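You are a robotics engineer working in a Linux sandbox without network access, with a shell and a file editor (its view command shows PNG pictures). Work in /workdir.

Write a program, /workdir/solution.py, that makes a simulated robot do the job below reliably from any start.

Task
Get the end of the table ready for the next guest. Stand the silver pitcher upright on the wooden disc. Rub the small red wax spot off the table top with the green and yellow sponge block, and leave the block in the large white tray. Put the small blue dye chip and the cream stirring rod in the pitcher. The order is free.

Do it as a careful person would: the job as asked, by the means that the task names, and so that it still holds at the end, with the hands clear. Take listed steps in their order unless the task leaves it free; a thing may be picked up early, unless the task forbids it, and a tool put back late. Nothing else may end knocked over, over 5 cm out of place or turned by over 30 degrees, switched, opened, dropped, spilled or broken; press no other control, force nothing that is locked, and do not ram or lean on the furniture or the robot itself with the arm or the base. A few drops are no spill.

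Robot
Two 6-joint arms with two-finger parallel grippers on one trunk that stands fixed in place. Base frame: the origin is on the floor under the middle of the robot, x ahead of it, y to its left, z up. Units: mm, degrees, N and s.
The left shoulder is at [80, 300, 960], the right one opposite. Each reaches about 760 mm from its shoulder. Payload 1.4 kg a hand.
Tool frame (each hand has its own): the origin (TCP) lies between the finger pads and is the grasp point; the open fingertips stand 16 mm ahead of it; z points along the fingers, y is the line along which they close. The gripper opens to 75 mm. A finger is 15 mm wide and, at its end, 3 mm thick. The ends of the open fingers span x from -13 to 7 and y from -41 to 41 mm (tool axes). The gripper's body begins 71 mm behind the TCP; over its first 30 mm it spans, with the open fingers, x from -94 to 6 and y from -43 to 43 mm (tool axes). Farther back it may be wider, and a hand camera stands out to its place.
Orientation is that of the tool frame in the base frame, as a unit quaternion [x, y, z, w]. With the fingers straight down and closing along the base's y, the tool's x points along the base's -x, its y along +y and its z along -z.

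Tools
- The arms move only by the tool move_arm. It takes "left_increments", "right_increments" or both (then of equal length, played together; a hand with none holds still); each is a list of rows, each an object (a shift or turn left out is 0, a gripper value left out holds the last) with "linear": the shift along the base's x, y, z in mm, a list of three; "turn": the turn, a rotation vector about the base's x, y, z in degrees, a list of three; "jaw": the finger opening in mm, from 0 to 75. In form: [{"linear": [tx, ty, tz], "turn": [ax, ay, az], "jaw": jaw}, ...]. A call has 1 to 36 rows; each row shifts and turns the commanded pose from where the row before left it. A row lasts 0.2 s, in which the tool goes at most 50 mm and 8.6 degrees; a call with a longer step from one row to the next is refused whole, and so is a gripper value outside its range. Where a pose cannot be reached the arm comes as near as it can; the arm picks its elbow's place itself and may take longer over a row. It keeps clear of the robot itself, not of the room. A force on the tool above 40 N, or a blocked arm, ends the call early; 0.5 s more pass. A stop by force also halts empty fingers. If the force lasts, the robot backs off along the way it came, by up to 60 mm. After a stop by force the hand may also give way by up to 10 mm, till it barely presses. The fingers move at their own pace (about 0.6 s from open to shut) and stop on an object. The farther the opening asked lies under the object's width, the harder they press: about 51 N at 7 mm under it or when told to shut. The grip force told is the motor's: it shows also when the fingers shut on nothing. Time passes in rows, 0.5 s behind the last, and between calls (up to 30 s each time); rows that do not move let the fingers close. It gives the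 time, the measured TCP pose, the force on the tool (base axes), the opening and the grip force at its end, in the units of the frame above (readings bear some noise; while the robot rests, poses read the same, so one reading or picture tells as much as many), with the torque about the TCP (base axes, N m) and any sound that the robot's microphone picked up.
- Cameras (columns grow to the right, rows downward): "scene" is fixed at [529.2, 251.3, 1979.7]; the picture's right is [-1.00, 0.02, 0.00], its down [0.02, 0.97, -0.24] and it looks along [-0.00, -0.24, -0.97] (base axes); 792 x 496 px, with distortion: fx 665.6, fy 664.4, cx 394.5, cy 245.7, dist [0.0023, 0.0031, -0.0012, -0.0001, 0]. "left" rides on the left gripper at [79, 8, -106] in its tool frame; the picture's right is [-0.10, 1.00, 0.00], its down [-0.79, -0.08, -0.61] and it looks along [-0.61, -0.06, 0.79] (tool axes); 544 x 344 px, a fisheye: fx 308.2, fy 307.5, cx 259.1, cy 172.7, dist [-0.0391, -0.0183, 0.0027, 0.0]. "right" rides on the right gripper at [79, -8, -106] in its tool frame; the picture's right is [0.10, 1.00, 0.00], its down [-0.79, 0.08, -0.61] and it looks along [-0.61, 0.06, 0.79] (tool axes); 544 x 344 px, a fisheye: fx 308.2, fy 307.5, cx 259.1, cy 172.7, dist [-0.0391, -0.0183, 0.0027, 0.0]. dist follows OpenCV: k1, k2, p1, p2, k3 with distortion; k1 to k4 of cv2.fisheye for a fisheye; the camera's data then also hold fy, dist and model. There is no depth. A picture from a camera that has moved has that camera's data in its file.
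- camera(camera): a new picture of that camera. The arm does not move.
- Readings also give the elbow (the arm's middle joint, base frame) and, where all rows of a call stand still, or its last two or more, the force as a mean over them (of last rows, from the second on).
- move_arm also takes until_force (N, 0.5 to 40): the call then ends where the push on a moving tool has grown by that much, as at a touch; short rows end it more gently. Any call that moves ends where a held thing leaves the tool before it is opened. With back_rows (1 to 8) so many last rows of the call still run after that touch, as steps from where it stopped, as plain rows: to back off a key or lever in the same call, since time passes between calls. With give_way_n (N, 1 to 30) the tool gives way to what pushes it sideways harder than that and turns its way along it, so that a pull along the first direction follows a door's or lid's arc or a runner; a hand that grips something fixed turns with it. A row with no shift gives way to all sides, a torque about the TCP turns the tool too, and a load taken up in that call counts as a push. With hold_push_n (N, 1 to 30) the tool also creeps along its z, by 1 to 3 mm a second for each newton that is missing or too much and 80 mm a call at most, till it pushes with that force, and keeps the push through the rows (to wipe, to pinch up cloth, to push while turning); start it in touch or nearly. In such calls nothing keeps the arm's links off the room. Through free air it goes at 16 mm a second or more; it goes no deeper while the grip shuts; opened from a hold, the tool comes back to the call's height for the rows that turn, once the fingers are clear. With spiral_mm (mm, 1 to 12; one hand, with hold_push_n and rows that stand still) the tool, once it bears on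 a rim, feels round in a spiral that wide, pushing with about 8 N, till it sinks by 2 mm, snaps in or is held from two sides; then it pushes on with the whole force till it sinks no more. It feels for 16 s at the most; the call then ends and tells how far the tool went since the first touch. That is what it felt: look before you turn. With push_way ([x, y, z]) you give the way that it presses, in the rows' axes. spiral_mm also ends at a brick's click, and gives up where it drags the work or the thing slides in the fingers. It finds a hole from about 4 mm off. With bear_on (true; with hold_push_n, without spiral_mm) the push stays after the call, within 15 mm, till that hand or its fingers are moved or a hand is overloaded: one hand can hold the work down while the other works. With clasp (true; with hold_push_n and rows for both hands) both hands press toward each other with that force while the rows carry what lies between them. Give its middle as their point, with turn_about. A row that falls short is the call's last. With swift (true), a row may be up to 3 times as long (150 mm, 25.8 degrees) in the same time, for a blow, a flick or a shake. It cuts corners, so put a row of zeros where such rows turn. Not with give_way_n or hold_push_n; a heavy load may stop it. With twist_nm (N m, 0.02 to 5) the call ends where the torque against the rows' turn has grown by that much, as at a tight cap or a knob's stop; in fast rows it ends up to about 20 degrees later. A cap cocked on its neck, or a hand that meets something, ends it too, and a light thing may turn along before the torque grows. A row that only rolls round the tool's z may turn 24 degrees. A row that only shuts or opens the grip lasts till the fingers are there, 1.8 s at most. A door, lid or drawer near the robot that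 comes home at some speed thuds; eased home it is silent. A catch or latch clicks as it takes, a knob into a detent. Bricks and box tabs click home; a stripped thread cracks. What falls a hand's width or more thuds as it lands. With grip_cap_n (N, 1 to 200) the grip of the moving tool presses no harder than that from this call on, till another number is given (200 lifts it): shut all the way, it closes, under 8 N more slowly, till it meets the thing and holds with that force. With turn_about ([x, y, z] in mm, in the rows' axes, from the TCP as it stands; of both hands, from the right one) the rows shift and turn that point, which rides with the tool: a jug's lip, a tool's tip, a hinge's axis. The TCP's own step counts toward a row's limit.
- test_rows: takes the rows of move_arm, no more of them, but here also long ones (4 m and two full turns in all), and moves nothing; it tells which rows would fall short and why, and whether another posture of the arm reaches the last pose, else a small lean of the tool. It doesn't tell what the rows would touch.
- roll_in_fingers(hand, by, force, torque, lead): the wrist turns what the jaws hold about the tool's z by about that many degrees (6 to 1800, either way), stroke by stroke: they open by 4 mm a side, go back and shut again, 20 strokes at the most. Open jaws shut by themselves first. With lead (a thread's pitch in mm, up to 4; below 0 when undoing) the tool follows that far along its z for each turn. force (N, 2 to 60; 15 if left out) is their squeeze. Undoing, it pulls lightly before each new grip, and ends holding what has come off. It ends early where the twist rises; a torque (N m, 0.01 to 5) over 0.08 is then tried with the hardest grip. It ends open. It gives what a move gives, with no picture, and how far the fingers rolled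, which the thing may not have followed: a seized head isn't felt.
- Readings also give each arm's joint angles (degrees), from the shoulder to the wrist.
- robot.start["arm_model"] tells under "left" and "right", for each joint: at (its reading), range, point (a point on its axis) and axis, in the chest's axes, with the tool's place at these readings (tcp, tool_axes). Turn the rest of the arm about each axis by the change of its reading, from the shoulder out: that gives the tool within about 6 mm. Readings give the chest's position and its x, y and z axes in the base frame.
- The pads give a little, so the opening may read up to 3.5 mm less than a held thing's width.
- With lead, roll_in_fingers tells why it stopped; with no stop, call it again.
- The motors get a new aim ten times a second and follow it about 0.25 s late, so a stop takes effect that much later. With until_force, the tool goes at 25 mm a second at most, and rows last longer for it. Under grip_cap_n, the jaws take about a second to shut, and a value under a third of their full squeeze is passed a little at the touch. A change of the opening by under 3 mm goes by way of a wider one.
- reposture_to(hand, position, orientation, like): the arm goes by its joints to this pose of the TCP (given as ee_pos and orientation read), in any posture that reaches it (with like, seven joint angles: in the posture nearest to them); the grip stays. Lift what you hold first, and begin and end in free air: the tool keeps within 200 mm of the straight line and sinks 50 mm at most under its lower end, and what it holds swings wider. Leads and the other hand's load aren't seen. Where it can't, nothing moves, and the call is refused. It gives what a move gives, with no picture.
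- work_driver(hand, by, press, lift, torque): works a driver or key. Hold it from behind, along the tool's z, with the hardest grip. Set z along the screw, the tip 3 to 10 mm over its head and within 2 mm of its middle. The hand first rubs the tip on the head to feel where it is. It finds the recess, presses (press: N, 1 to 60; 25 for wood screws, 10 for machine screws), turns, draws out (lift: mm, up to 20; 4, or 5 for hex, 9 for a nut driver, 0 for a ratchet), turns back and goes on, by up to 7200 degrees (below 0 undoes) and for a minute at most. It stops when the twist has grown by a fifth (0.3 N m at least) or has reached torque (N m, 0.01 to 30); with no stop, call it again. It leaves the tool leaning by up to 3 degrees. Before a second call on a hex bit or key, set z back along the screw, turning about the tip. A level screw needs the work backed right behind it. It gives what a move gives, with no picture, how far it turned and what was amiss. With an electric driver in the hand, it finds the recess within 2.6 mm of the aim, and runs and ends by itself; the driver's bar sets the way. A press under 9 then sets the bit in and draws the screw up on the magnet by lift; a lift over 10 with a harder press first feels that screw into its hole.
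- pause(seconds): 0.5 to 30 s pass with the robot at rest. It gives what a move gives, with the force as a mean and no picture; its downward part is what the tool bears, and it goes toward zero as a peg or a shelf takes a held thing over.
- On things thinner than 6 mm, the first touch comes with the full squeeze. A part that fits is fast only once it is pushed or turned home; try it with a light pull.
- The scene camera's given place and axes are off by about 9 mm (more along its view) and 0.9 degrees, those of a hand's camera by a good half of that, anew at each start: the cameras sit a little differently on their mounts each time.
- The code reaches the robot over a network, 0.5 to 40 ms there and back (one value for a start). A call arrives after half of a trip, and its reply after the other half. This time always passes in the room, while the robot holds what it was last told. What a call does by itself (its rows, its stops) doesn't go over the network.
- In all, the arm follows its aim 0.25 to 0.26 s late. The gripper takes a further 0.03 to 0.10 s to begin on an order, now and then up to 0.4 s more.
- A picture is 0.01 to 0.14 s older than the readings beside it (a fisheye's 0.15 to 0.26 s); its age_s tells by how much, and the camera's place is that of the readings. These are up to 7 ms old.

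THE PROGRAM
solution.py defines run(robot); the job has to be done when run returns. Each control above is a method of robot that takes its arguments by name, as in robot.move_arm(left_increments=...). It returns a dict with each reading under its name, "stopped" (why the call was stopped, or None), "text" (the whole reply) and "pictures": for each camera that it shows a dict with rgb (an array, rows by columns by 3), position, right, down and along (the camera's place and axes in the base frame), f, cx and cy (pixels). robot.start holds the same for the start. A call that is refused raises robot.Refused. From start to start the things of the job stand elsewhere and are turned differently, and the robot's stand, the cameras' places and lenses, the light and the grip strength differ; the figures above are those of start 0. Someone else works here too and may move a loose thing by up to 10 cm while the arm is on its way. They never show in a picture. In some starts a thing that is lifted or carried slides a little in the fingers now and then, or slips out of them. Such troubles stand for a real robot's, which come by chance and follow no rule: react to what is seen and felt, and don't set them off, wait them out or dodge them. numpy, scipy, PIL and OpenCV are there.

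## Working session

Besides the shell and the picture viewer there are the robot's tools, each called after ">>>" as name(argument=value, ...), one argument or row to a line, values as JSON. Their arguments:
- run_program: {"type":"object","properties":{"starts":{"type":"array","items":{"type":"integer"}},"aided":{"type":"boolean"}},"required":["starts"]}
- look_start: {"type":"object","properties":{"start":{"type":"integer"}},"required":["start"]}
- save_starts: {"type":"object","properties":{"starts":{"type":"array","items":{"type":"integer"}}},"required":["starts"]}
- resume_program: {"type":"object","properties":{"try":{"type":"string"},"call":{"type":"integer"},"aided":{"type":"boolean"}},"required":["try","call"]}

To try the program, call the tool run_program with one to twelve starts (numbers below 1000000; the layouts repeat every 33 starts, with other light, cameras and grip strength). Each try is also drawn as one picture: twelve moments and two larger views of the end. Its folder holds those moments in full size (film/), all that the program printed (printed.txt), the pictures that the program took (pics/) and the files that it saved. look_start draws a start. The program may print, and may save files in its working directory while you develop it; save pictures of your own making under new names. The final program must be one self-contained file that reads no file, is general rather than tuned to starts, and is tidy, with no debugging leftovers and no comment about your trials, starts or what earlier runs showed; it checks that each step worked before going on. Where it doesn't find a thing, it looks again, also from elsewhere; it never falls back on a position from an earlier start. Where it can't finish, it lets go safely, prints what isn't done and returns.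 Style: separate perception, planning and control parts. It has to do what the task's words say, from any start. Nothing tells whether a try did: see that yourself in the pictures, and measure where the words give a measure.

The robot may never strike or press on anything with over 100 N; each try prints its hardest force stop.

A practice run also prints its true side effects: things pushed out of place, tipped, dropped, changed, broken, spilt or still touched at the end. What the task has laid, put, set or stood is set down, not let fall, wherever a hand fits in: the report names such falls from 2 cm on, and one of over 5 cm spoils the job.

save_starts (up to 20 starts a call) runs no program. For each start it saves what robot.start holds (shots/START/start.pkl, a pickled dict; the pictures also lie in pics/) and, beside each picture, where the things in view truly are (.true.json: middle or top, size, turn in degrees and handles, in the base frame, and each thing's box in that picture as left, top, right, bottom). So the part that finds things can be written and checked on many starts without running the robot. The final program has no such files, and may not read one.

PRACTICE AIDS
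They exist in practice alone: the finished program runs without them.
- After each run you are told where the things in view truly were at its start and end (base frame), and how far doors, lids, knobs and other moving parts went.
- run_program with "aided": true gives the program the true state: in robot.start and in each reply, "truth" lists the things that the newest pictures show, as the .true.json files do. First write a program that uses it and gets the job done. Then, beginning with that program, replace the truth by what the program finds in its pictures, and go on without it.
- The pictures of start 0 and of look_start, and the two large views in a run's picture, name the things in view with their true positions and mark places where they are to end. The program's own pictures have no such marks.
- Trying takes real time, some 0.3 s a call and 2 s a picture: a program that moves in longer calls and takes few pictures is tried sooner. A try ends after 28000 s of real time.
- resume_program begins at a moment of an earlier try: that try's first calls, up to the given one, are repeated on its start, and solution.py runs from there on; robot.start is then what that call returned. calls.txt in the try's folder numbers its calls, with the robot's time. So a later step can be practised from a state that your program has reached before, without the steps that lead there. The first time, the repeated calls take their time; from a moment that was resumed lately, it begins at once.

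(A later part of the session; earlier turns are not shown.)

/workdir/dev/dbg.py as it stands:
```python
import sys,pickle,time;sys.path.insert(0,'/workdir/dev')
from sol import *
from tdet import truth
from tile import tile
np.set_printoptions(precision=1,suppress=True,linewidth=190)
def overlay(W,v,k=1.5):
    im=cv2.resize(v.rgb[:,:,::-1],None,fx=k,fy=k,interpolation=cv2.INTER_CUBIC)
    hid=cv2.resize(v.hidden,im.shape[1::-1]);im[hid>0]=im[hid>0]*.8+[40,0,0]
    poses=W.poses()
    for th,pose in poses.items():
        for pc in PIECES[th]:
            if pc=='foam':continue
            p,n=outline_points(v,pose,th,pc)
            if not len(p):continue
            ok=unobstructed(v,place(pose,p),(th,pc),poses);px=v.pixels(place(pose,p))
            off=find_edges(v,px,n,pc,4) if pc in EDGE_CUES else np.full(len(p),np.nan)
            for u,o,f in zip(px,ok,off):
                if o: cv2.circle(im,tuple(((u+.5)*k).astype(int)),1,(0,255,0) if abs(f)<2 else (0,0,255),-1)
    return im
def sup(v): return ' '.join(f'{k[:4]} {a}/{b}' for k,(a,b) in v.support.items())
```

```bash
cd /workdir && cat parts/p7_job.py
```

```text
# ======================================================================================
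# The job
# ======================================================================================

THINGS = ("tray", "pitcher", "disc", "jar", "sponge", "chip", "rod")
MOST_STEPS, MOST_ALARMS = 26, 4
FARTHEST_MOVE = 150.0


class Moved(Trouble):
    """A thing is not where it was last seen."""


@contextmanager
def reporting(doing):
    """Lets the job go on after trouble in something that it can try anew, or do without."""
    try:
        yield
    except Trouble as trouble:
        print(f"In {doing}: {trouble}.")


def has_moved(thing, before, after):
    shift, angle = gap_between(before, after)
    return shift > 15 or thing in ("pitcher", "rod") and angle > 15


def parked(hand):
    return joints_for(hand, aimed_tool(hand, [300, 450 * SIDE[hand], 1100], 25))


class Job:
    """Looks, takes the step that the strategy chooses, and looks again, till nothing is left to do."""

    def __init__(self, robot):
        self.robot, self.world = robot, World(robot.start)
        self.arms = {hand: Arm(robot, self.world, hand) for hand in SIDE}
        self.failures, self.alarms = [], 0

    def planner(self):
        return Strategy(self.world, self.failures)

    def run(self):
        """Tells what is left undone."""
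        self.prepare()
        for _ in range(MOST_STEPS):
            step = self.planner().next_step()
            if not step.hand and self.planner().undone():
                self.look_around(self.unseen)
                step = self.planner().next_step()
            if not step.hand:
                break
            self.attempt(step)
        step = self.planner().tray_back(last=True)
        if step.hand:
            self.attempt(step)
        return self.planner().undone()

    def attempt(self, step):
        try:
            self.carry_out(step)
            self.alarms = 0
        except Trouble as trouble:
            print(f"With the {step.thing}: {trouble}.")
            if isinstance(trouble, Moved):
                self.alarms += 1
            else:
                self.failures.append(step)
            self.recover(step.hand)
        self.park(step.hand)
        self.survey()

    # ---- looking

    def view(self, camera):
        """A new picture, placed by the present estimate."""
        return self.world.view(camera, self.robot.camera(camera=camera)["pictures"][camera])

    def look(self, camera):
        """A new picture that has refined the estimate."""
        return self.world.track(self.view(camera))

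    def prepare(self):
        """Gets the arms out of the scene camera's way, finds the things, and matches each arm with them."""
        world = self.world
        for hand, arm in self.arms.items():
            world.fit_mount(hand, self.robot.start["pictures"][hand])
            rise = arm.line_to(shifted(world.tool(hand), (990 - world.tool(hand)[2, 3]) * UP))
            arm.follow(np.vstack([rise[leeway(rise) > 2], parked(hand)]), QUICK)
        for _ in range(3):
            view = self.view("scene")
            if world.search(view, "table"):
                break
        else:
            raise Trouble("the table is not to be seen")
        for thing in THINGS:
            world.search(view, thing)
        world.check_wax(world.track(view))
        for hand in SIDE:
            for posture in self.planner().lookouts(hand)[:2]:
                with reporting("looking around"):
                    self.arms[hand].travel(posture)
                    self.look(hand)
            self.park(hand)
        self.survey()

    def survey(self):
        """Finds every thing anew with the scene camera, and what it does not show with the hands' cameras."""
        world, view = self.world, self.look("scene")
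        for thing in THINGS:
            gone = not world.locate(view, thing) and world.is_absent(view, thing)
            if gone and thing not in ("tray", "disc", *world.holders):
                world.forget(thing)
        world.check_wax(view)
        self.look_around(self.missing)
        if world.tray_home is None and "tray" in world.anchors:
            world.tray_home = inverse(world.pose("table")) @ world.pose("tray")

    def missing(self):
        things = [thing for thing in THINGS if thing not in self.world.anchors and thing != "jar"]
        return things + ["wax"] * (self.world.spot is None)

    def unseen(self):
        """What is missing, and what has been dealt with but not seen since."""
        world = self.world
        inside = [thing for thing in world.riding_with("pitcher") if thing not in world.seen_inside]
        return self.missing() + inside + ["wax"] * world.rubbed_unseen

    def look_around(self, sought):
        """Looks from one side after another, for as long as sought names any things."""
        world = self.world
        for hand in SIDE:
            for posture in self.planner().lookouts(hand):
                if not sought():
                    break
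                with reporting("looking around"):
                    self.arms[hand].travel(posture)
                for camera in (hand, "scene"):
                    view = self.look(camera)
                    for thing in sought():
                        if thing == "wax":
                            world.check_wax(view)
                        else:
                            world.locate(view, thing)
            self.park(hand)

    def notice_moves(self, hand, target):
        """Looks with a hand's camera and the scene's, and follows what has been moved.

        Tells which things have moved, and whether the target seems gone without showing elsewhere."""
        def seems_gone(name):
            return any(world.is_absent(view, name) for view in (near, far)) and \
                not any(world.is_present(view, name) for view in (near, far))

        world, before = self.world, self.world.poses()
        near, far = self.look(hand), self.look("scene")
        standing_free = [thing for thing in THINGS if thing in before and thing not in world.holders]
        if target in standing_free:
            world.refit(near, target)
        lost = [thing for thing in standing_free
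                if seems_gone(thing) and not any(world.search(view, thing, FARTHEST_MOVE) for view in (far, near))]
        moved = [thing for thing in standing_free if has_moved(thing, before[thing], world.pose(thing))]
        shaded = world.held(hand) and not world.is_absent(far, target)
        return moved, target in lost and not shaded

    def confirm(self, hand, thing):
        """Makes sure that a thing is still in its place, and that nothing has been put in the way to it."""
        moved, lost = self.notice_moves(hand, thing)
        if moved and self.alarms < MOST_ALARMS:
            raise Moved(f"the {moved[0]} has been moved")
        if lost and self.alarms < MOST_ALARMS / 2:
            raise Moved(f"the {thing} does not show in its place")

    # ---- handling

    def park(self, hand):
        """Takes an empty hand out of the way; if that fails, it draws clear, looks, and tries again."""
        for _ in range(4):
            with reporting("drawing back"):
                if np.abs(self.world.joints[hand] - parked(hand)).max() > 4:
                    self.arms[hand].travel(parked(hand))
                return
            self.draw_clear(hand)
            self.look("scene")
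        raise Trouble(f"the {hand} arm cannot be drawn back")

    def carry_out(self, step):
        self.approach(step)
        if step.thing == "tray":
            self.slide_tray(step)
            return
        self.pick_up(step)
        if len(step.stations) > 1:
            self.wipe(step.hand)
        self.put_down(step.hand, step.stations[-1])

    def approach(self, step):
        """Brings the open fingers around a thing, looking twice on the way."""
        def target(back):
            return world.pose(thing) @ step.grip @ frame((0, 0, -back))

        world, thing, hand, arm = self.world, step.thing, step.hand, self.arms[step.hand]
        arm.set_jaws(HOLDS[thing].before)
        arm.travel(self.planner().viewpoint(hand, target(0)))
        self.confirm(hand, thing)
        arm.travel(world.joints_to(hand, target(STAND_OFF)))
        self.confirm(hand, thing)
        arm.move(target(STAND_OFF / 2), GENTLE, within=2.5)
        arm.move(target(0), GENTLE, within=2)

    def pick_up(self, step):
        world, thing, hand = self.world, step.thing, step.hand
        arm, hold = self.arms[hand], HOLDS[thing]
        if not hold.widths[0] < arm.set_jaws(0, hold.squeeze) < hold.widths[1]:
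            raise Trouble("the grip missed")
        lifted = self.planner().lifted(hand, thing, step.tip) @ step.grip
        world.put(thing, world.pose(thing), IN_HAND_SIGMA.get(thing, resting(3, 3)), hand)
        world.handled.add(thing)
        if thing == "pitcher":
            arm.exert(9.81 * MASSES["pitcher"] * UP, world.anchors["pitcher"][:3] @ [0, 0, 50, 1])
        arm.move(lifted, GENTLE, within=5)
        if world.is_tracked(thing):
            self.look(hand)

    def tool_for(self, hand, station, pose):
        """The tool's pose that brings its load to a pose of a station."""
        world = self.world
        grip = np.eye(4) if station.of_tool else inverse(world.pose(world.held(hand))) @ world.tool(hand)
        return world.pose(station.base) @ pose @ grip

    def bring(self, hand, station):
        """Brings a hand's load to the entry of the best goal, also if things have been moved meanwhile."""
        world, arm = self.world, self.arms[hand]
        for _ in range(4):
            choice = self.planner().goal_for_load(hand, station)
            if choice is None:
                raise Trouble("no place for it is in reach")
            entry, goal = station.entries[choice], station.goals[choice]
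            for short in (130, 0) if station.base != "table" else (0,):
                arm.travel(world.joints_to(hand, self.tool_for(hand, station, entry)), short)
                moved, lost = self.notice_moves(hand, station.base)
                if lost and not self.alarms:
                    raise Moved(f"the {station.base} does not show in its place")
                if moved:
                    break
            else:
                arm.move(self.tool_for(hand, station, entry), GENTLE, within=2.5)
                return entry, goal
        raise Trouble("things do not stay in their places")

    def put_down(self, hand, station):
        world, arm, thing = self.world, self.arms[hand], self.world.held(hand)
        entry, goal = self.bring(hand, station)
        arm.move(self.tool_for(hand, station, between(entry, goal, [0.7])[0]), GENTLE, within=2.5)
        arm.move(self.tool_for(hand, station, goal), GENTLE, learn=0)
        arm.relax()
        arm.set_jaws(HOLDS[thing].after)
        if station.of_tool:
            world.put(thing, world.pose("pitcher"), resting(3, 3), "pitcher")
            arm.move(self.tool_for(hand, station, entry), GENTLE)
        else:
            world.put(thing, world.pose(station.base) @ goal, resting(6, 6), "pitcher" if station.base == "pitcher" else None)
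            arm.move(world.tool(hand) @ BACKED_OFF, GENTLE)
        if station.base == "pitcher":
            world.search_pitcher(self.look(hand), thing)

    def wipe(self, hand):
        """Presses the sponge on the wax and rubs in circles."""
        world, arm = self.world, self.arms[hand]
        station = self.planner().wax_station()
        down = self.tool_for(hand, station, self.bring(hand, station)[1])
        room = self.planner().room_around("sponge", shifted(world.pose("sponge"), down[:3, 3] - world.tool(hand)[:3, 3]))
        arm.move(down, GENTLE, learn=0)
        arm.exert(-5 * UP)
        turns = np.radians(np.arange(0, 1801, 30))
        radii = np.clip(room - 10, 6, 26) * np.minimum(1, np.minimum(0.4 + turns / 25, np.minimum(turns, turns[::-1])))
        strokes = np.stack([radii * np.cos(turns), radii * np.sin(turns), 0 * turns], 1)
        arm.follow(world.joints_to(hand, frame(down[:3, 3] + strokes, down[:3, :3])), STEADY, learn=0)
        world.rubbings, world.rubbed_unseen = world.rubbings + 1, True
        arm.relax()
        arm.move(shifted(down, 30 * UP))

    def slide_tray(self, step):
        """Slides the tray over the table, with its wall loose between the fingers."""
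        world, hand, arm, station = self.world, step.hand, self.arms[step.hand], step.stations[0]
        arm.set_jaws(straddling_opening(step.grip), HOLDS["tray"].squeeze)
        planner, start = self.planner(), world.tool(hand)
        grip = inverse(world.pose("tray")) @ start
        world.slides += 1
        arm.exert((0, 0, 0))
        try:
            arm.move(world.pose("table") @ station.goals[step.choices[0]] @ grip, GENTLE, within=15, learn=0.7)
        finally:
            poses = planner.imagine("tray", planner.slid(start, world.tool(hand))).poses
            for thing in set(planner.load("tray")) - set(world.holders):
                world.put(thing, poses[thing], resting(12, 5))
        arm.relax()
        arm.set_jaws(HOLDS["tray"].after)
        arm.move(world.tool(hand) @ BACKED_OFF, GENTLE)

    # ---- after trouble

    def recover(self, hand):
        """Sets down what a hand still holds, and draws the hand clear."""
        world, arm, thing = self.world, self.arms[hand], self.world.held(hand)
        for as_it_hangs in (False, True) if thing == "pitcher" else (False,):
            if world.held(hand) and not arm.has_lost_its_load():
                with reporting(f"setting the {thing} down"):
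                    self.set_aside(hand, as_it_hangs)
                    return
        if world.held(hand):
            self.release(hand)
        self.draw_clear(hand)

    def set_aside(self, hand, as_it_hangs):
        world, thing = self.world, self.world.held(hand)
        with reporting(f"lifting the {thing}"):
            self.arms[hand].move(shifted(world.tool(hand), 15 * UP), GENTLE)
        if self.arms[hand].has_lost_its_load():
            raise Trouble("it is no longer in the fingers")
        station = self.planner().table_station(thing)
        self.put_down(hand, self.planner().as_it_hangs(hand, station) if as_it_hangs else station)
        world.let_go(thing, resting(20, 20) if as_it_hangs else resting(6, 6))

    def release(self, hand):
        """Lowers a load on the spot if it is still in the fingers, and takes it to stand there."""
        world, arm, thing = self.world, self.arms[hand], self.world.held(hand)
        if not arm.has_lost_its_load():
            lowest = place(world.pose(thing), BODIES[thing][:, :3])[:, 2].min()
            height = lowest - world.support_z(world.pose(thing)[:3, 3])
            with reporting(f"lowering the {thing}"):
                arm.move(shifted(world.tool(hand), -height * UP), GENTLE)
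        world.let_go(thing, resting(20, 20))

    def draw_clear(self, hand):
        """Eases off, opens the fingers, and takes them a short way from whatever is near."""
        arm = self.arms[hand]
        with reporting("easing off"):
            arm.relax()
        with reporting("opening the fingers"):
            arm.set_jaws(max(self.world.opening(hand) + 16, 42))
        with reporting("drawing clear"):
            arm.move(self.planner().way_out(hand), GENTLE)


def run(robot):
    job = Job(robot)
    try:
        undone = job.run()
    except Trouble as trouble:
        undone = [str(trouble)] + (job.planner().undone() if "table" in job.world.anchors else [])
    print("Not done: " + "; ".join(undone) + "." if undone else "The job is done.")
```

```bash
cd /workdir && cat parts/p3_world.py
```

```text
# What a picture is worth: how far off each group of numbers may be at first (shifts in mm, turns in degrees).
SCENE_SIGMA = (14, 14, 14, 0.7, 0.7, 0.8)
JOINT_SIGMA = (0.6, 2.0, 2.5, 2.5, 1.6, 3.0)
BASE_SIGMA = (4, 4, 2, 0.3, 0.3, 0.3)
MOUNT_SIGMA = (4, 4, 4, 0.4, 0.4, 0.4)
WOBBLE_SIGMA = (1.6, 1.6, 1.6, 0.4, 0.4, 0.4)
SLIDE_SIGMA = (8, 8, 8, 6, 6, 6)
IN_HAND_SIGMA = {"pitcher": (2, 2, 2, 1.5, 1.5, 2), "rod": (3, 3, 3, 4, 4, 4)}
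WELL_FITTING = 0.7

# How much of its outline must fit for a thing to be taken as found at a new place: if it is missed at its old
# one, and if it may only be hidden there.
LEAST_SHARE = {"tray": (0.4, 0.6), "pitcher": (0.35, 0.6), "disc": (0.6, 0.8), "sponge": (0.3, 0.5), "chip": (0.3, 0.5),
               "rod": (0.45, 0.6)}

# The joints' play in degrees, and how far they bend per N m; the links' masses in kg.
JOINT_PLAY = np.array([0.2, 0.1, 0.1, 0.2, 0.2, 0.44])
JOINT_GIVE = np.array([0.0, 0.07, 0.05, 0.9, 1.1, 2.0])
LINK_MASSES = (1.3, 0.9, 0.45, 0.35, 0.6)


def resting(shift, yaw):
    """The uncertainty of a thing that stands on a known level."""
    return shift, shift, 0.3, 0.05, 0.05, yaw


def arm_spheres(hand, joints):
    """Centres and radii of spheres that cover an arm from its shoulder to its wrist."""
    points = arm_chain(hand, joints)[1]
    shares = np.linspace(0, 1, 7)[:, None]
    links = [points[..., None, i, :] * (1 - shares) + points[..., None, i + 1, :] * shares for i in (1, 2)]
    return (np.concatenate(links + [points[..., 3:5, :]], -2),
            np.concatenate([np.full(7, 48.0), np.linspace(60, 40, 7), [42.0, 42.0]]))


class World:
    """What is known of the cameras, the arms and the things; every picture refines all of it."""

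    def __init__(self, readings):
        self.belief = Belief()
        self.belief.reset("scene", SCENE_SIGMA)
        for hand in SIDE:
            for group, sigma in (("joints", JOINT_SIGMA), ("base", BASE_SIGMA), ("mount", MOUNT_SIGMA),
                                 ("wobble", WOBBLE_SIGMA)):
                self.belief.reset((hand, group), sigma)
        self.anchors, self.holders, self.joints = {}, {}, {}
        self.spot = self.wax = self.tray_home = None
        self.handled, self.seen_inside = set(), set()
        self.rubbings, self.slides, self.rubbed_unseen = 0, 0, False
        self.random = np.random.default_rng(0)
        self.play = {hand: np.zeros(6) for hand in SIDE}
        self.read(readings)
        self.gains = {camera: white_balance(picture) for camera, picture in readings["pictures"].items()}
        self.mounts = {hand: inverse(self.told[hand]) @ View(readings["pictures"][hand]).given for hand in SIDE}

    # ---- the arms

    def read(self, readings):
        """Takes in a reply of the robot."""
        self.readings = readings
        self.told = {hand: frame(readings[hand + "_ee_pos"],
                                 Rotation.from_quat(readings[hand + "_orientation"]).as_matrix()) for hand in SIDE}
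        for hand in SIDE:
            joints = np.delete(readings[hand + "_joint angles"], 2)
            step = joints - self.joints.get(hand, joints)
            self.joints[hand] = joints
            self.play[hand] = np.clip(self.play[hand] + step, -JOINT_PLAY, JOINT_PLAY)
            kept = np.exp(-np.abs(step).max() / 25)
            self.belief.fade((hand, "wobble"), kept, WOBBLE_SIGMA)

    def opening(self, hand):
        return self.readings[hand + "_opening"]

    def force(self, hand):
        return np.array(self.readings[hand + "_force"])

    def bending(self, hand, joints):
        """How far the arm's weight and its load bend the joints beyond their readings."""
        tool, points, axes = arm_chain(hand, joints)
        middles = [(points[..., i, :] + points[..., i + 1, :]) / 2 for i in (1, 2, 3, 4)]
        loads = list(zip(LINK_MASSES, middles + [place(tool, np.array([[-40.0, 0, -90]]))[..., 0, :]], range(1, 6)))
        if self.holders.get("pitcher") == hand:
            loads.append((MASSES["pitcher"], (tool @ self.anchors["pitcher"])[..., :3, :] @ [0, 0, 50, 1], 5))
        torque = 0
        for mass, middle, last in loads:
            moment = (np.cross(middle[..., None, :] - points, -9.81e-3 * mass * UP) * axes).sum(-1)
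            torque = torque + moment * (np.arange(6) <= last)
        return JOINT_GIVE * torque

    def arm_frame(self, hand, state=None):
        base = frame(arm_base(hand))
        return base @ nudge(self.belief.get((hand, "base"), state)) @ inverse(base)

    def tool_at(self, hand, joints, state=None):
        """The tool's true pose at some joint readings."""
        true = joints + self.bending(hand, joints) + self.belief.get((hand, "joints"), state)
        return self.arm_frame(hand, state) @ tool_pose(hand, true)

    def rough_joints(self, hand, pose):
        """The joint readings for a true pose of the tool if nothing bent; NaN where it is out of reach."""
        return joints_for(hand, inverse(self.arm_frame(hand)) @ pose) - self.belief.get((hand, "joints"))

    def joints_to(self, hand, pose):
        """The joint readings at which the tool truly has a pose."""
        joints = self.rough_joints(hand, pose)
        return joints - self.bending(hand, joints)

    def tool(self, hand, state=None):
        """The tool's true pose now."""
        return self.tool_at(hand, self.joints[hand] - self.play[hand], state) @ \
            nudge(self.belief.get((hand, "wobble"), state))

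    # ---- the things

    def pose(self, thing, state=None):
        """Where a thing, or a hand's tool, is."""
        if thing in SIDE:
            return self.tool(thing, state)
        pose = self.anchors[thing] @ nudge(self.belief.get(thing, state))
        return self.pose(self.holders[thing], state) @ pose if thing in self.holders else pose

    def poses(self):
        return {thing: self.pose(thing) for thing in self.anchors}

    def put(self, thing, pose, sigma, holder=None):
        """Starts a thing's estimate anew, standing somewhere or riding with a hand or another thing."""
        self.forget(thing)
        self.anchors[thing] = inverse(self.pose(holder)) @ pose if holder else pose
        self.belief.reset(thing, sigma)
        if holder:
            self.holders[thing] = holder

    def forget(self, thing):
        self.anchors.pop(thing, None)
        self.holders.pop(thing, None)

    def let_go(self, thing, sigma):
        """Takes a thing to stand upright on whatever is under it."""
        pose = self.pose(thing)
        self.put(thing, standing(*pose[:2, 3], self.support_z(pose[:3, 3]), yaw_of(pose)), sigma)

    def held(self, hand):
        return next((thing for thing, holder in self.holders.items() if holder == hand), None)

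    def riding_with(self, carrier):
        """All the things that move with a hand or a thing."""
        riders = [thing for thing, holder in self.holders.items() if holder == carrier]
        return riders + [thing for rider in riders for thing in self.riding_with(rider)]

    def support_z(self, point):
        """The height of what a thing would stand on at a place."""
        if "tray" in self.anchors and in_tray(self.pose("tray"), point):
            return TABLE_Z + TRAY_FLOOR
        if "disc" in self.anchors and np.linalg.norm(point[:2] - self.pose("disc")[:2, 3]) < DISC_RADIUS:
            return TABLE_Z + DISC_HEIGHT
        return TABLE_Z

    # ---- the pictures

    def camera_pose(self, camera, view, state=None):
        if camera == "scene":
            return view.given @ nudge(self.belief.get("scene", state))
        return self.tool(camera, state) @ self.mounts[camera] @ nudge(self.belief.get((camera, "mount"), state))

    def view(self, camera, picture):
        """A picture placed by the present estimate, with the robot marked in it."""
        view = View(picture, self.gains[camera])
        view.camera, view.support = camera, {}
        view.pose = self.camera_pose(camera, view)
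        for hand in SIDE if camera == "scene" else [camera]:
            tool, margin = self.tool(hand), 4
            for side in (1, -1):
                points = finger_points(self.opening(hand), side)
                view.hide(place(tool, points[points[:, 2] >= -10]), margin - 1)
                view.hide(place(tool, points[points[:, 2] <= -10]), margin)
            view.hide(place(tool, box((-94, 6), (-62, 62), (-62, -70))), margin)
            if camera == "scene":
                view.hide(place(tool, np.vstack([PALM, MOTORS])), margin)
                view.hide(place(tool, CAMERA_ARM), margin)
                centres, radii = arm_spheres(hand, self.joints[hand])
                discs = centres[:, None] + radii[:, None, None] * circle(1.0, 0, 12)
                for pair in zip(discs, discs[1:]):
                    view.hide(np.vstack(pair), margin)
        if camera != "scene":
            view.hidden[int(0.885 * len(view.hidden)):] = 1
            view.hidden[view.rgb.max(2) < 4] = 1
        return view

    def relative_poses(self, view, names, state=None):
        """Where some things or hands are in a camera's frame."""
        to_camera = inverse(self.camera_pose(view.camera, view, state))
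        return {name: to_camera @ self.pose(name, state) for name in set(names)}

    def fit(self, view, expected, state, reach):
        """Fits the belief to edges that are sought ever closer to the outlines expected of a state."""
        def misfits(states):
            relative = self.relative_poses(view, [e.thing for e in edges], states)
            return np.concatenate([e.misfit(relative[e.thing]) for e in edges], -1)

        for share in (1, 0.6, 0.35, 0.2, 0):
            view.pose = self.camera_pose(view.camera, view, state)
            edges = [outline.seek(int(max(3, share * reach[outline.thing]))) for outline in expected(state)]
            if not sum(len(e.points) for e in edges):
                break
            state, covariance = self.belief.solve(misfits, state, np.concatenate([e.width for e in edges]),
                                                  np.concatenate([e.weight for e in edges]))
        else:
            self.belief.mean, self.belief.covariance = state, covariance
        view.pose = self.camera_pose(view.camera, view)

    def fit_mount(self, hand, picture):
        """Finds how a hand's camera sits on its mount, from the open fingers in its picture."""
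        view = self.view(hand, picture)
        for reach in (28, 10):
            self.fit(view, lambda state: [finger_outline(view, hand, self.tool(hand, state))], self.belief.mean,
                     {hand: reach})

    def fit_things(self, view, things):
        """Fits the belief to the outlines of some things."""
        def expected(state):
            return outlines(view, {thing: self.pose(thing, state) for thing in self.anchors}, things)

        def score(states):
            relative = self.relative_poses(view, [o.thing for o in first], states)
            return sum(o.likeness(relative[o.thing]) for o in first)

        view.pose = self.camera_pose(view.camera, view)
        first, state = expected(self.belief.mean), self.belief.mean
        doubt = {thing: self.doubt_in_pixels(view, thing) for thing in things}
        if first and max(doubt[o.thing] for o in first) > 12:
            state = self.belief.most_likely(score, self.random)
        self.fit(view, expected, state, {thing: min(doubt[thing], 16) for thing in things})
        view.support = self.support(view)

    def is_tracked(self, thing):
        """Glass, a squeezed sponge, and what is half hidden in the fingers or the pitcher show no sure outline."""
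        return thing != "jar" and (thing not in self.holders or self.holders[thing] in SIDE and thing in ("pitcher", "rod"))

    def track(self, view):
        """Refines the belief by a picture; view.support tells how much of each outline was found."""
        things = [thing for thing in self.anchors if self.is_tracked(thing)]
        for thing in things:
            creep = (0.5, 0.5, 0, 0, 0, 0.1 if thing in ("table", "tray") else 0.5)
            self.belief.loosen(thing, np.divide(SLIDE_SIGMA, 7) if thing in self.holders else creep)
        before = self.belief.mean, self.belief.covariance
        self.fit_things(view, things)
        if view.camera in SIDE and self.agreement(view) < 0.5:
            self.belief.mean, self.belief.covariance = before[0], before[1].copy()
            self.belief.loosen((view.camera, "wobble"), np.multiply(WOBBLE_SIGMA, 4))
            self.fit_things(view, things)
        present = [thing for thing in things if not self.is_absent(view, thing)]
        if present != things:
            self.belief.mean, self.belief.covariance = before
            self.fit_things(view, present)
        if self.held(view.camera) in things:
            self.refit(view, self.held(view.camera))
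        if self.held(view.camera) == "pitcher" and self.fitting_share(view, "pitcher") < WELL_FITTING:
            self.search_hand(view, "pitcher")
        return view

    def doubt_in_pixels(self, view, thing):
        """How far from its expected place in a picture a thing's outline may show."""
        corners = np.vstack(list(PIECES[thing].values())) if thing != "table" else box((0, 300), (-200, 200), (0,))
        corners = corners[np.linspace(0, len(corners) - 1, 8).astype(int)]
        ahead = unit(place(self.pose(thing), corners) - view.position) @ view.pose[:3, 2] > 0.5
        spread = self.belief.spread(lambda state: view.lens(place(self.relative_poses(view, [thing], state)[thing],
                                                                  corners)))
        return max(6, 3 * np.median(spread.max(1)[ahead])) if ahead.any() else 6

    def support(self, view):
        """For each thing: how many points of its outline fit the picture, and how many should show."""
        counts, relative = {}, self.relative_poses(view, self.anchors)
        for outline in outlines(view, self.poses(), self.anchors):
            fitting = np.abs(outline.seek(4).misfit(relative[outline.thing])) < 1 + 1.5 * outline.noise
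            counts[outline.thing] = counts.get(outline.thing, 0) + np.array([fitting.sum(), outline.expected])
        return counts

    @staticmethod
    def agreement(view):
        fitting, expected = sum(view.support.values(), np.array([1, 1]))
        return fitting / expected

    @staticmethod
    def fitting_share(view, thing):
        fitting, expected = view.support.get(thing, (0, 0))
        return fitting / (expected + 2)

    @staticmethod
    def is_absent(view, thing):
        fitting, expected = view.support.get(thing, (0, 0))
        return expected >= 8 and fitting < 0.35 * expected

    @staticmethod
    def is_present(view, thing):
        fitting, expected = view.support.get(thing, (0, 0))
        return fitting >= 8 and fitting >= 0.5 * expected

    def find(self, view, thing):
        """Where a search of a whole picture finds a thing, or None."""
        if thing == "table":
            return find_table(view)
        if thing == "jar":
            return find_jar(view, self.pose("tray")) if "tray" in self.anchors else None
        if thing == "disc":
            return self.find_free_disc(view)
        if thing in ("tray", "rod"):
            return (find_tray if thing == "tray" else find_rod)(view, self.pose("table"))
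        finder = {"pitcher": find_pitcher, "sponge": find_sponge, "chip": find_chip}[thing]
        return finder(view, self.pose("table"), self.support_z)

    def find_free_disc(self, view):
        """The disc, unless it is under the pitcher, where a shadow could be taken for it."""
        covers = [thing for thing in ("pitcher", "sponge") if thing in self.anchors]
        view = view.without(place(self.pose(thing), piece) for thing in covers for piece in PIECES[thing].values())
        found = find_disc(view, self.pose("table"))
        under = found is not None and "pitcher" in covers and flat_distance(found, self.pose("pitcher")) < 50
        return None if under else found

    def start_anew(self, view, thing, found):
        """Starts a thing's estimate from where a search has found it in a picture."""
        if thing == "jar":
            return self.put(thing, found, resting(4, 1), "tray")
        if thing == "tray" and thing in self.anchors and abs(wrap(yaw_of(found) - yaw_of(self.pose(thing)))) > 90:
            found = found @ standing(0, 0, 0, 180)
        self.put(thing, found, resting(200, 60))
        ends = np.array([[-1, 0, 0], [1, 0, 0]]) * {"table": 250, "tray": 180, "chip": 20}.get(thing, 80)
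        pixels = view.pixels(place(found, ends))
        width = np.full(4, 6 * view.focal[0] / np.linalg.norm(found[:3, 3] - view.position))

        def misfits(states):
            return (view.lens(place(self.relative_poses(view, [thing], states)[thing], ends)) - pixels).reshape(-1, 4)

        self.belief.mean, self.belief.covariance = self.belief.solve(misfits, self.belief.mean, width, 1.0)

    def fits_better(self, view, thing, change, least):
        """Changes a thing's estimate and fits it to a picture; undoes both unless so much of its outline then fits."""
        saved = copy.deepcopy((self.belief, self.anchors, self.holders, view.pose, view.support))
        change()
        self.fit_things(view, [thing])
        if self.fitting_share(view, thing) > least:
            return True
        self.belief, self.anchors, self.holders, view.pose, view.support = saved
        return False

    def refit(self, view, thing):
        """Follows a thing that has shifted a little, on the table or in the fingers."""
        share, sigma = self.fitting_share(view, thing), SLIDE_SIGMA if thing in self.holders else (12, 12, 0, 0, 0, 12)
        if thing in view.support and share < WELL_FITTING:
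            self.fits_better(view, thing, lambda: self.belief.loosen(thing, sigma), max(share + 0.2, 0.5))

    def search_hand(self, view, thing):
        """Finds a load anew that has slid or turned far between the fingers."""
        hand, poses, found = self.holders[thing], self.poses(), []
        tool, slides = self.tool(hand), frame(box(np.arange(-24, 25, 3), [0], np.arange(-24, 25, 3)))
        for angle in range(-48, 49, 4):
            turned = frame(axes=turn(1, angle)) @ inverse(tool) @ poses[thing]
            tried = tool @ slides @ turned
            scores = sum((outline.likeness(inverse(view.pose) @ tried) for outline in
                          outlines(view, {**poses, thing: tool @ turned}, [thing])), np.zeros(len(tried)))
            found.append((scores.max(), tried[np.argmax(scores)]))
        for _, pose in sorted(found, key=lambda pair: -pair[0])[:3]:
            self.fits_better(view, thing, lambda: self.put(thing, pose, IN_HAND_SIGMA[thing], hand),
                             max(self.fitting_share(view, thing) + 0.15, 0.55))

    def search(self, view, thing, within=np.inf):
        """Searches a tracked picture for a thing, and takes the place found if its outline fits better there.

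        Tells whether the picture shows the thing at all."""
        found, share = self.find(view, thing), self.fitting_share(view, thing)
        known, told_by_shape = thing in self.anchors, thing in ("pitcher", "disc", "rod")
        apart = flat_distance(found, self.pose(thing)) if known and found is not None else 0
        if found is None or apart > within:
            return self.is_present(view, thing)
        if thing == "jar" or not (known or told_by_shape):
            self.start_anew(view, thing, found)
            return True
        if share > 0.8 and thing not in self.holders:
            return True
        vacated = not known or self.is_absent(view, thing) and thing not in self.holders
        least = max(share + 0.1, LEAST_SHARE[thing][not vacated])
        return self.fits_better(view, thing, lambda: self.start_anew(view, thing, found), least) or \
            known and apart < 15 and not told_by_shape or self.is_present(view, thing)

    def search_pitcher(self, view, thing):
        """Whether a picture shows the chip or the rod inside the pitcher; if so, it is taken to be there."""
        if "pitcher" not in self.anchors or thing not in self.handled & {"chip", "rod"}:
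            return False
        found = (find_leaning_rod if thing == "rod" else find_sunken_chip)(view, self.pose("pitcher"))
        if found is not None:
            self.put(thing, found, resting(3, 3), "pitcher")
            self.seen_inside.add(thing)
        return found is not None

    def locate(self, view, thing):
        """Searches the pitcher for a thing that may have got into it, and else the whole picture."""
        lies_free = thing not in self.holders and self.is_present(view, thing)
        return not lies_free and self.search_pitcher(view, thing) or self.search(view, thing)

    def has_wax(self):
        return self.wax is not None and len(self.wax) > 0

    def check_wax(self, view):
        """Finds the wax spot; once it is known, finds what is left of it whenever a picture shows all of its place."""
        table = self.pose("table")
        if self.spot is None:
            found = find_wax(view, table)
            self.spot = self.wax = None if found is None else place(inverse(table), found)
            return
        spot, poses = place(table, self.spot), self.poses()
        if unobstructed(view, np.vstack([spot, 1.3 * spot - 0.3 * spot.mean(0)]), ("table", "table"), poses).mean() > 0.98:
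            left = [patch for patch in red_patches(view, table, spot.mean(0))
                    if unobstructed(view, patch, ("table", "table"), poses).mean() > 0.5]
            self.wax = place(inverse(table), max(left, key=len, default=np.zeros((0, 3))))
            self.rubbed_unseen = False
```

```bash
cd /workdir && grep -n "CHIP_\|FULL_OPENING\|WIDEST_OPENING" parts/*.py | head -40; cat dev/rec.py; cat dev/lg.py; cat dev/fl.sh
```

```text
parts/p0_base.py:126:FULL_OPENING = 75.0
parts/p0_base.py:227:CHIP_LENGTH, CHIP_WIDTH, CHIP_HEIGHT = 30.0, 20.5, 11.5
parts/p0_base.py:233:CHIP_FACE = np.array([[1, 0, 0], [0, 1, 0], [-1, 0, 0], [0, -1, 0]]) * [CHIP_LENGTH / 2, CHIP_WIDTH / 2, 0]
parts/p0_base.py:248:    "chip": {"chip": np.vstack([CHIP_FACE, CHIP_FACE + [0, 0, CHIP_HEIGHT]])},
parts/p1_see.py:275:    patch = coloured_patch(view, table, TABLE_Z + CHIP_HEIGHT - 4, "blue", 0.1, (120, 900), 1.5)
parts/p1_see.py:343:    top = TopView(view, z + CHIP_HEIGHT, 1.5, (x - 70, x + 70), (y - 70, y + 70))
parts/p4_space.py:30:        return box_distance(points, (0, 0, 0), (CHIP_LENGTH / 2, CHIP_WIDTH / 2, CHIP_HEIGHT), 6)
parts/p5_plan.py:60:    yaws, faces = np.arange(35, 146, 10), np.degrees(np.arctan2(CHIP_LENGTH, CHIP_WIDTH))
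parts/p6_arms.py:13:MOST_ROWS, WIDEST_OPENING = 36, 75.0
parts/p6_arms.py:43:        rows += [{}, {}] if jaw is None else [{"jaw": min(float(jaw), WIDEST_OPENING)}, {}, {}]
from dbg import *
import copy,traceback,glob,os
class Rec:
    """dev wrapper: records calls"""
    def __init__(s,r): s.r=r;s.start=r.start;s.Refused=r.Refused;s.log=[];s.job=None;s.truth=None;s.n=0;s.pic=None
    def move_arm(s,**k):
        rep=s.r.move_arm(**k);s.n+=1;h='left' if 'left_increments' in k else 'right';a=s.job.arms[h]
        s.log.append(dict(n=s.n,h=h,rows=len(k[h+'_increments']),first=k[h+'_increments'][0],last=k[h+'_increments'][-1]=={},aim=a.aim.copy(),wanted=a.wanted.copy(),lead=a.lead.copy(),trim=a.trim.copy(),lt=None if a.load_trim is None else a.load_trim.copy(),force=a.force.copy(),lever=a.lever.copy(),held=s.job.world.held(h),rep={x:v for x,v in rep.items() if x not in('pictures','truth')}))
        extra=[l for l in rep['text'].split('\n') if l and not l.startswith(('clock','left','right','chest','stops so far','stopped in'))]
        if extra or rep['stopped']: print(f'   #{s.n} NOTE',rep['stopped'],' / '.join(extra)[:300])
        return rep
    def camera(s,**k):
        rep=s.r.camera(**k);s.n+=1;s.truth=rep.get('truth');s.pic=rep['pictures'][k['camera']];return rep
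    def __getattr__(s,n): return getattr(s.r,n)
CAP=850
KEY=dict(pitcher='pitcher',disc='lid',tray='tray',chip='chip',rod='rod',sponge='sponge',jar='jar')
MID=dict(pitcher=(27.5,0,56),disc=(0,0,7),tray=(0,0,20),chip=(0,0,6),rod=(0,0,7),sponge=(0,0,16),jar=(0,0,25))
def errs(R,W,names=None):
    o=[]
    for th in names or KEY:
        for t in R.truth or []:
            if KEY[th] in t['name'] and th in W.anchors and not (th=='chip' and W.holders.get(th)=='pitcher'):
                e=place(W.pose(th),np.array([MID[th]],float))[0]-t['centre'];o.append(f"{th[:3]}({e[0]:.0f},{e[1]:.0f},{e[2]:.0f})"+(f"tilt {tilt_of(W.pose(th)):.0f}/{t.get('tilt')}" if th in W.holders and th in('pitcher','sponge') else ''))
    return ' '.join(o)
def d(t): 
    return f"{t.thing}>{'wax>'*(len(t.stations)>1)}{t.stations[-1].base} {t.cost:.1f}"+(f" {t.hand[0]}/{lean_of(t.grip):.0f}"+(f'+{t.tip}' if t.tip else '')+('H' if t.thing=='pitcher' and np.hypot(*t.grip[:2,3])>85 else '') if t.hand else '')
class DJob(Job):
    def __init__(s,robot):
        R=Rec(robot);R.job=s;super().__init__(R);s.k=0;s.hist=[];s.brief=[];s.last={};s.free=set()
    def say(s,*a):
        t=' '.join(map(str,a));print(t);s.brief.append(t)
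    def view(s,c):
        v=super().view(c);s.k+=1;W=copy.copy(s.world);W.readings={k:x for k,x in W.readings.items() if k not in('pictures','truth')}
        pickle.dump((W,c,s.robot.pic,s.robot.truth),open(f'w{s.k:03d}.pkl','wb'))
        for t in s.robot.truth or []:
            n=t['name'];p=np.array(t['centre'])
            if n in s.last and np.linalg.norm(p-s.last[n])>4 and n not in s.free and not any(KEY.get(x,x) in n for x in s.moving): s.say(f'   !! {n} moved',s.last[n],'->',p,f'before look {s.k}')
            s.last[n]=p;s.free.discard(n)
        for n in s.last:
            if any(KEY.get(x,x) in n for x in list(s.moving)+[k for k,h in s.world.holders.items() if h=='pitcher']): s.free.add(n)
        return v
    moving=()
    def look(s,c):
        v=super().look(c);W=s.world;cv2.imwrite(f'o{s.k:03d}_{c}.jpg',overlay(W,v));print(f'  {s.k} #{s.robot.n} t{W.readings["clock"]:.0f}',c,sup(v),'|',errs(s.robot,W))
        for th,h in W.holders.items():
            if h in SIDE: print('     held',th,W.opening(h),W.readings[h+'_finger_force'],W.belief.get(th))
        return v
    def attempt(s,t):
        if s.world.readings['clock']>CAP: raise Trouble('time cap')
        s.say(f'STEP #{s.robot.n} t{s.world.readings["clock"]:.0f}',d(t));s.load=s.planner().load(t.thing);s.moving=[];super().attempt(t);W=s.world
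        s.say('   after:',errs(s.robot,W),'inside',W.seen_inside,'wax',None if W.wax is None else len(W.wax),'offdisc %.0f'%flat_distance(W.pose('pitcher'),W.pose('disc')) if t.stations[-1].base=='disc' and 'pitcher' in W.anchors else '')
    def approach(s,t):
        super().approach(t);s.moving=s.load+(['wick'] if t.thing=='tray' else []);tgt=s.world.pose(t.thing)@t.grip;print('     grip err',(inverse(tgt)@s.world.tool(t.hand))[:3,3],'%.1f'%gap_between(tgt,s.world.tool(t.hand))[1],'force',s.world.force(t.hand))
    def notice_moves(s,h,t):
        r=super().notice_moves(h,t)
        if r[0] or r[1]: s.say('   NOTICED',t,r,'look',s.k,errs(s.robot,s.world))
        return r
    def recover(s,h):
        s.say('   RECOVER',f'#{s.robot.n}',sys.exc_info()[1]);super().recover(h)
def run(robot):
    import sol,builtins
    J=DJob(robot);sol.Job=lambda r:J;out=open('full.txt','w',buffering=1);real=sys.stdout;sys.stdout=out
    try: sol.run(robot)
    except Exception: J.say(traceback.format_exc()[-700:])
    finally:
        sys.stdout=real;out.close();pickle.dump(J.robot.log,open('log.pkl','wb'))
        print('\n'.join(l for l in J.brief if not l.startswith('   after')));print(open('full.txt').read().split('\n')[-2], 't=%.0f'%J.world.readings['clock'],'cpu %.0f'%time.process_time())
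from dbg import *
L=pickle.load(open(f'/workdir/runs/{sys.argv[1]}/log.pkl','rb'))
for e in L:
    if int(sys.argv[2])<=e['n']<=int(sys.argv[3]):
        r=e['rep'];h=e['h'];print(e['n'],h[0],'t%.1f'%r['clock'],'rows',e['rows'],e['first'].get('jaw',''),'pos',np.array(r[h+'_ee_pos']),'aim',e['aim'][:3,3],'F',r[h+'_force'],'op',r[h+'_opening'],r[h+'_finger_force'],'lean %.1f'%(180-tilt_of(frame(axes=Rotation.from_quat(r[h+'_orientation']).as_matrix()))),r['stopped'] or '')
#!/bin/bash
# fl.sh run from to : compact log
sed -n "/STEP #$2 /,/STEP #$3 /p" /workdir/runs/$1/full.txt | grep -v "stops so far: [0-9]*\(, the hardest at 40 N\)\?$" | sed -E "s/ (${4:-tra|spo|jar|chi|rod|dis})\([-0-9,]*\)//g" | cut -c1-200
```

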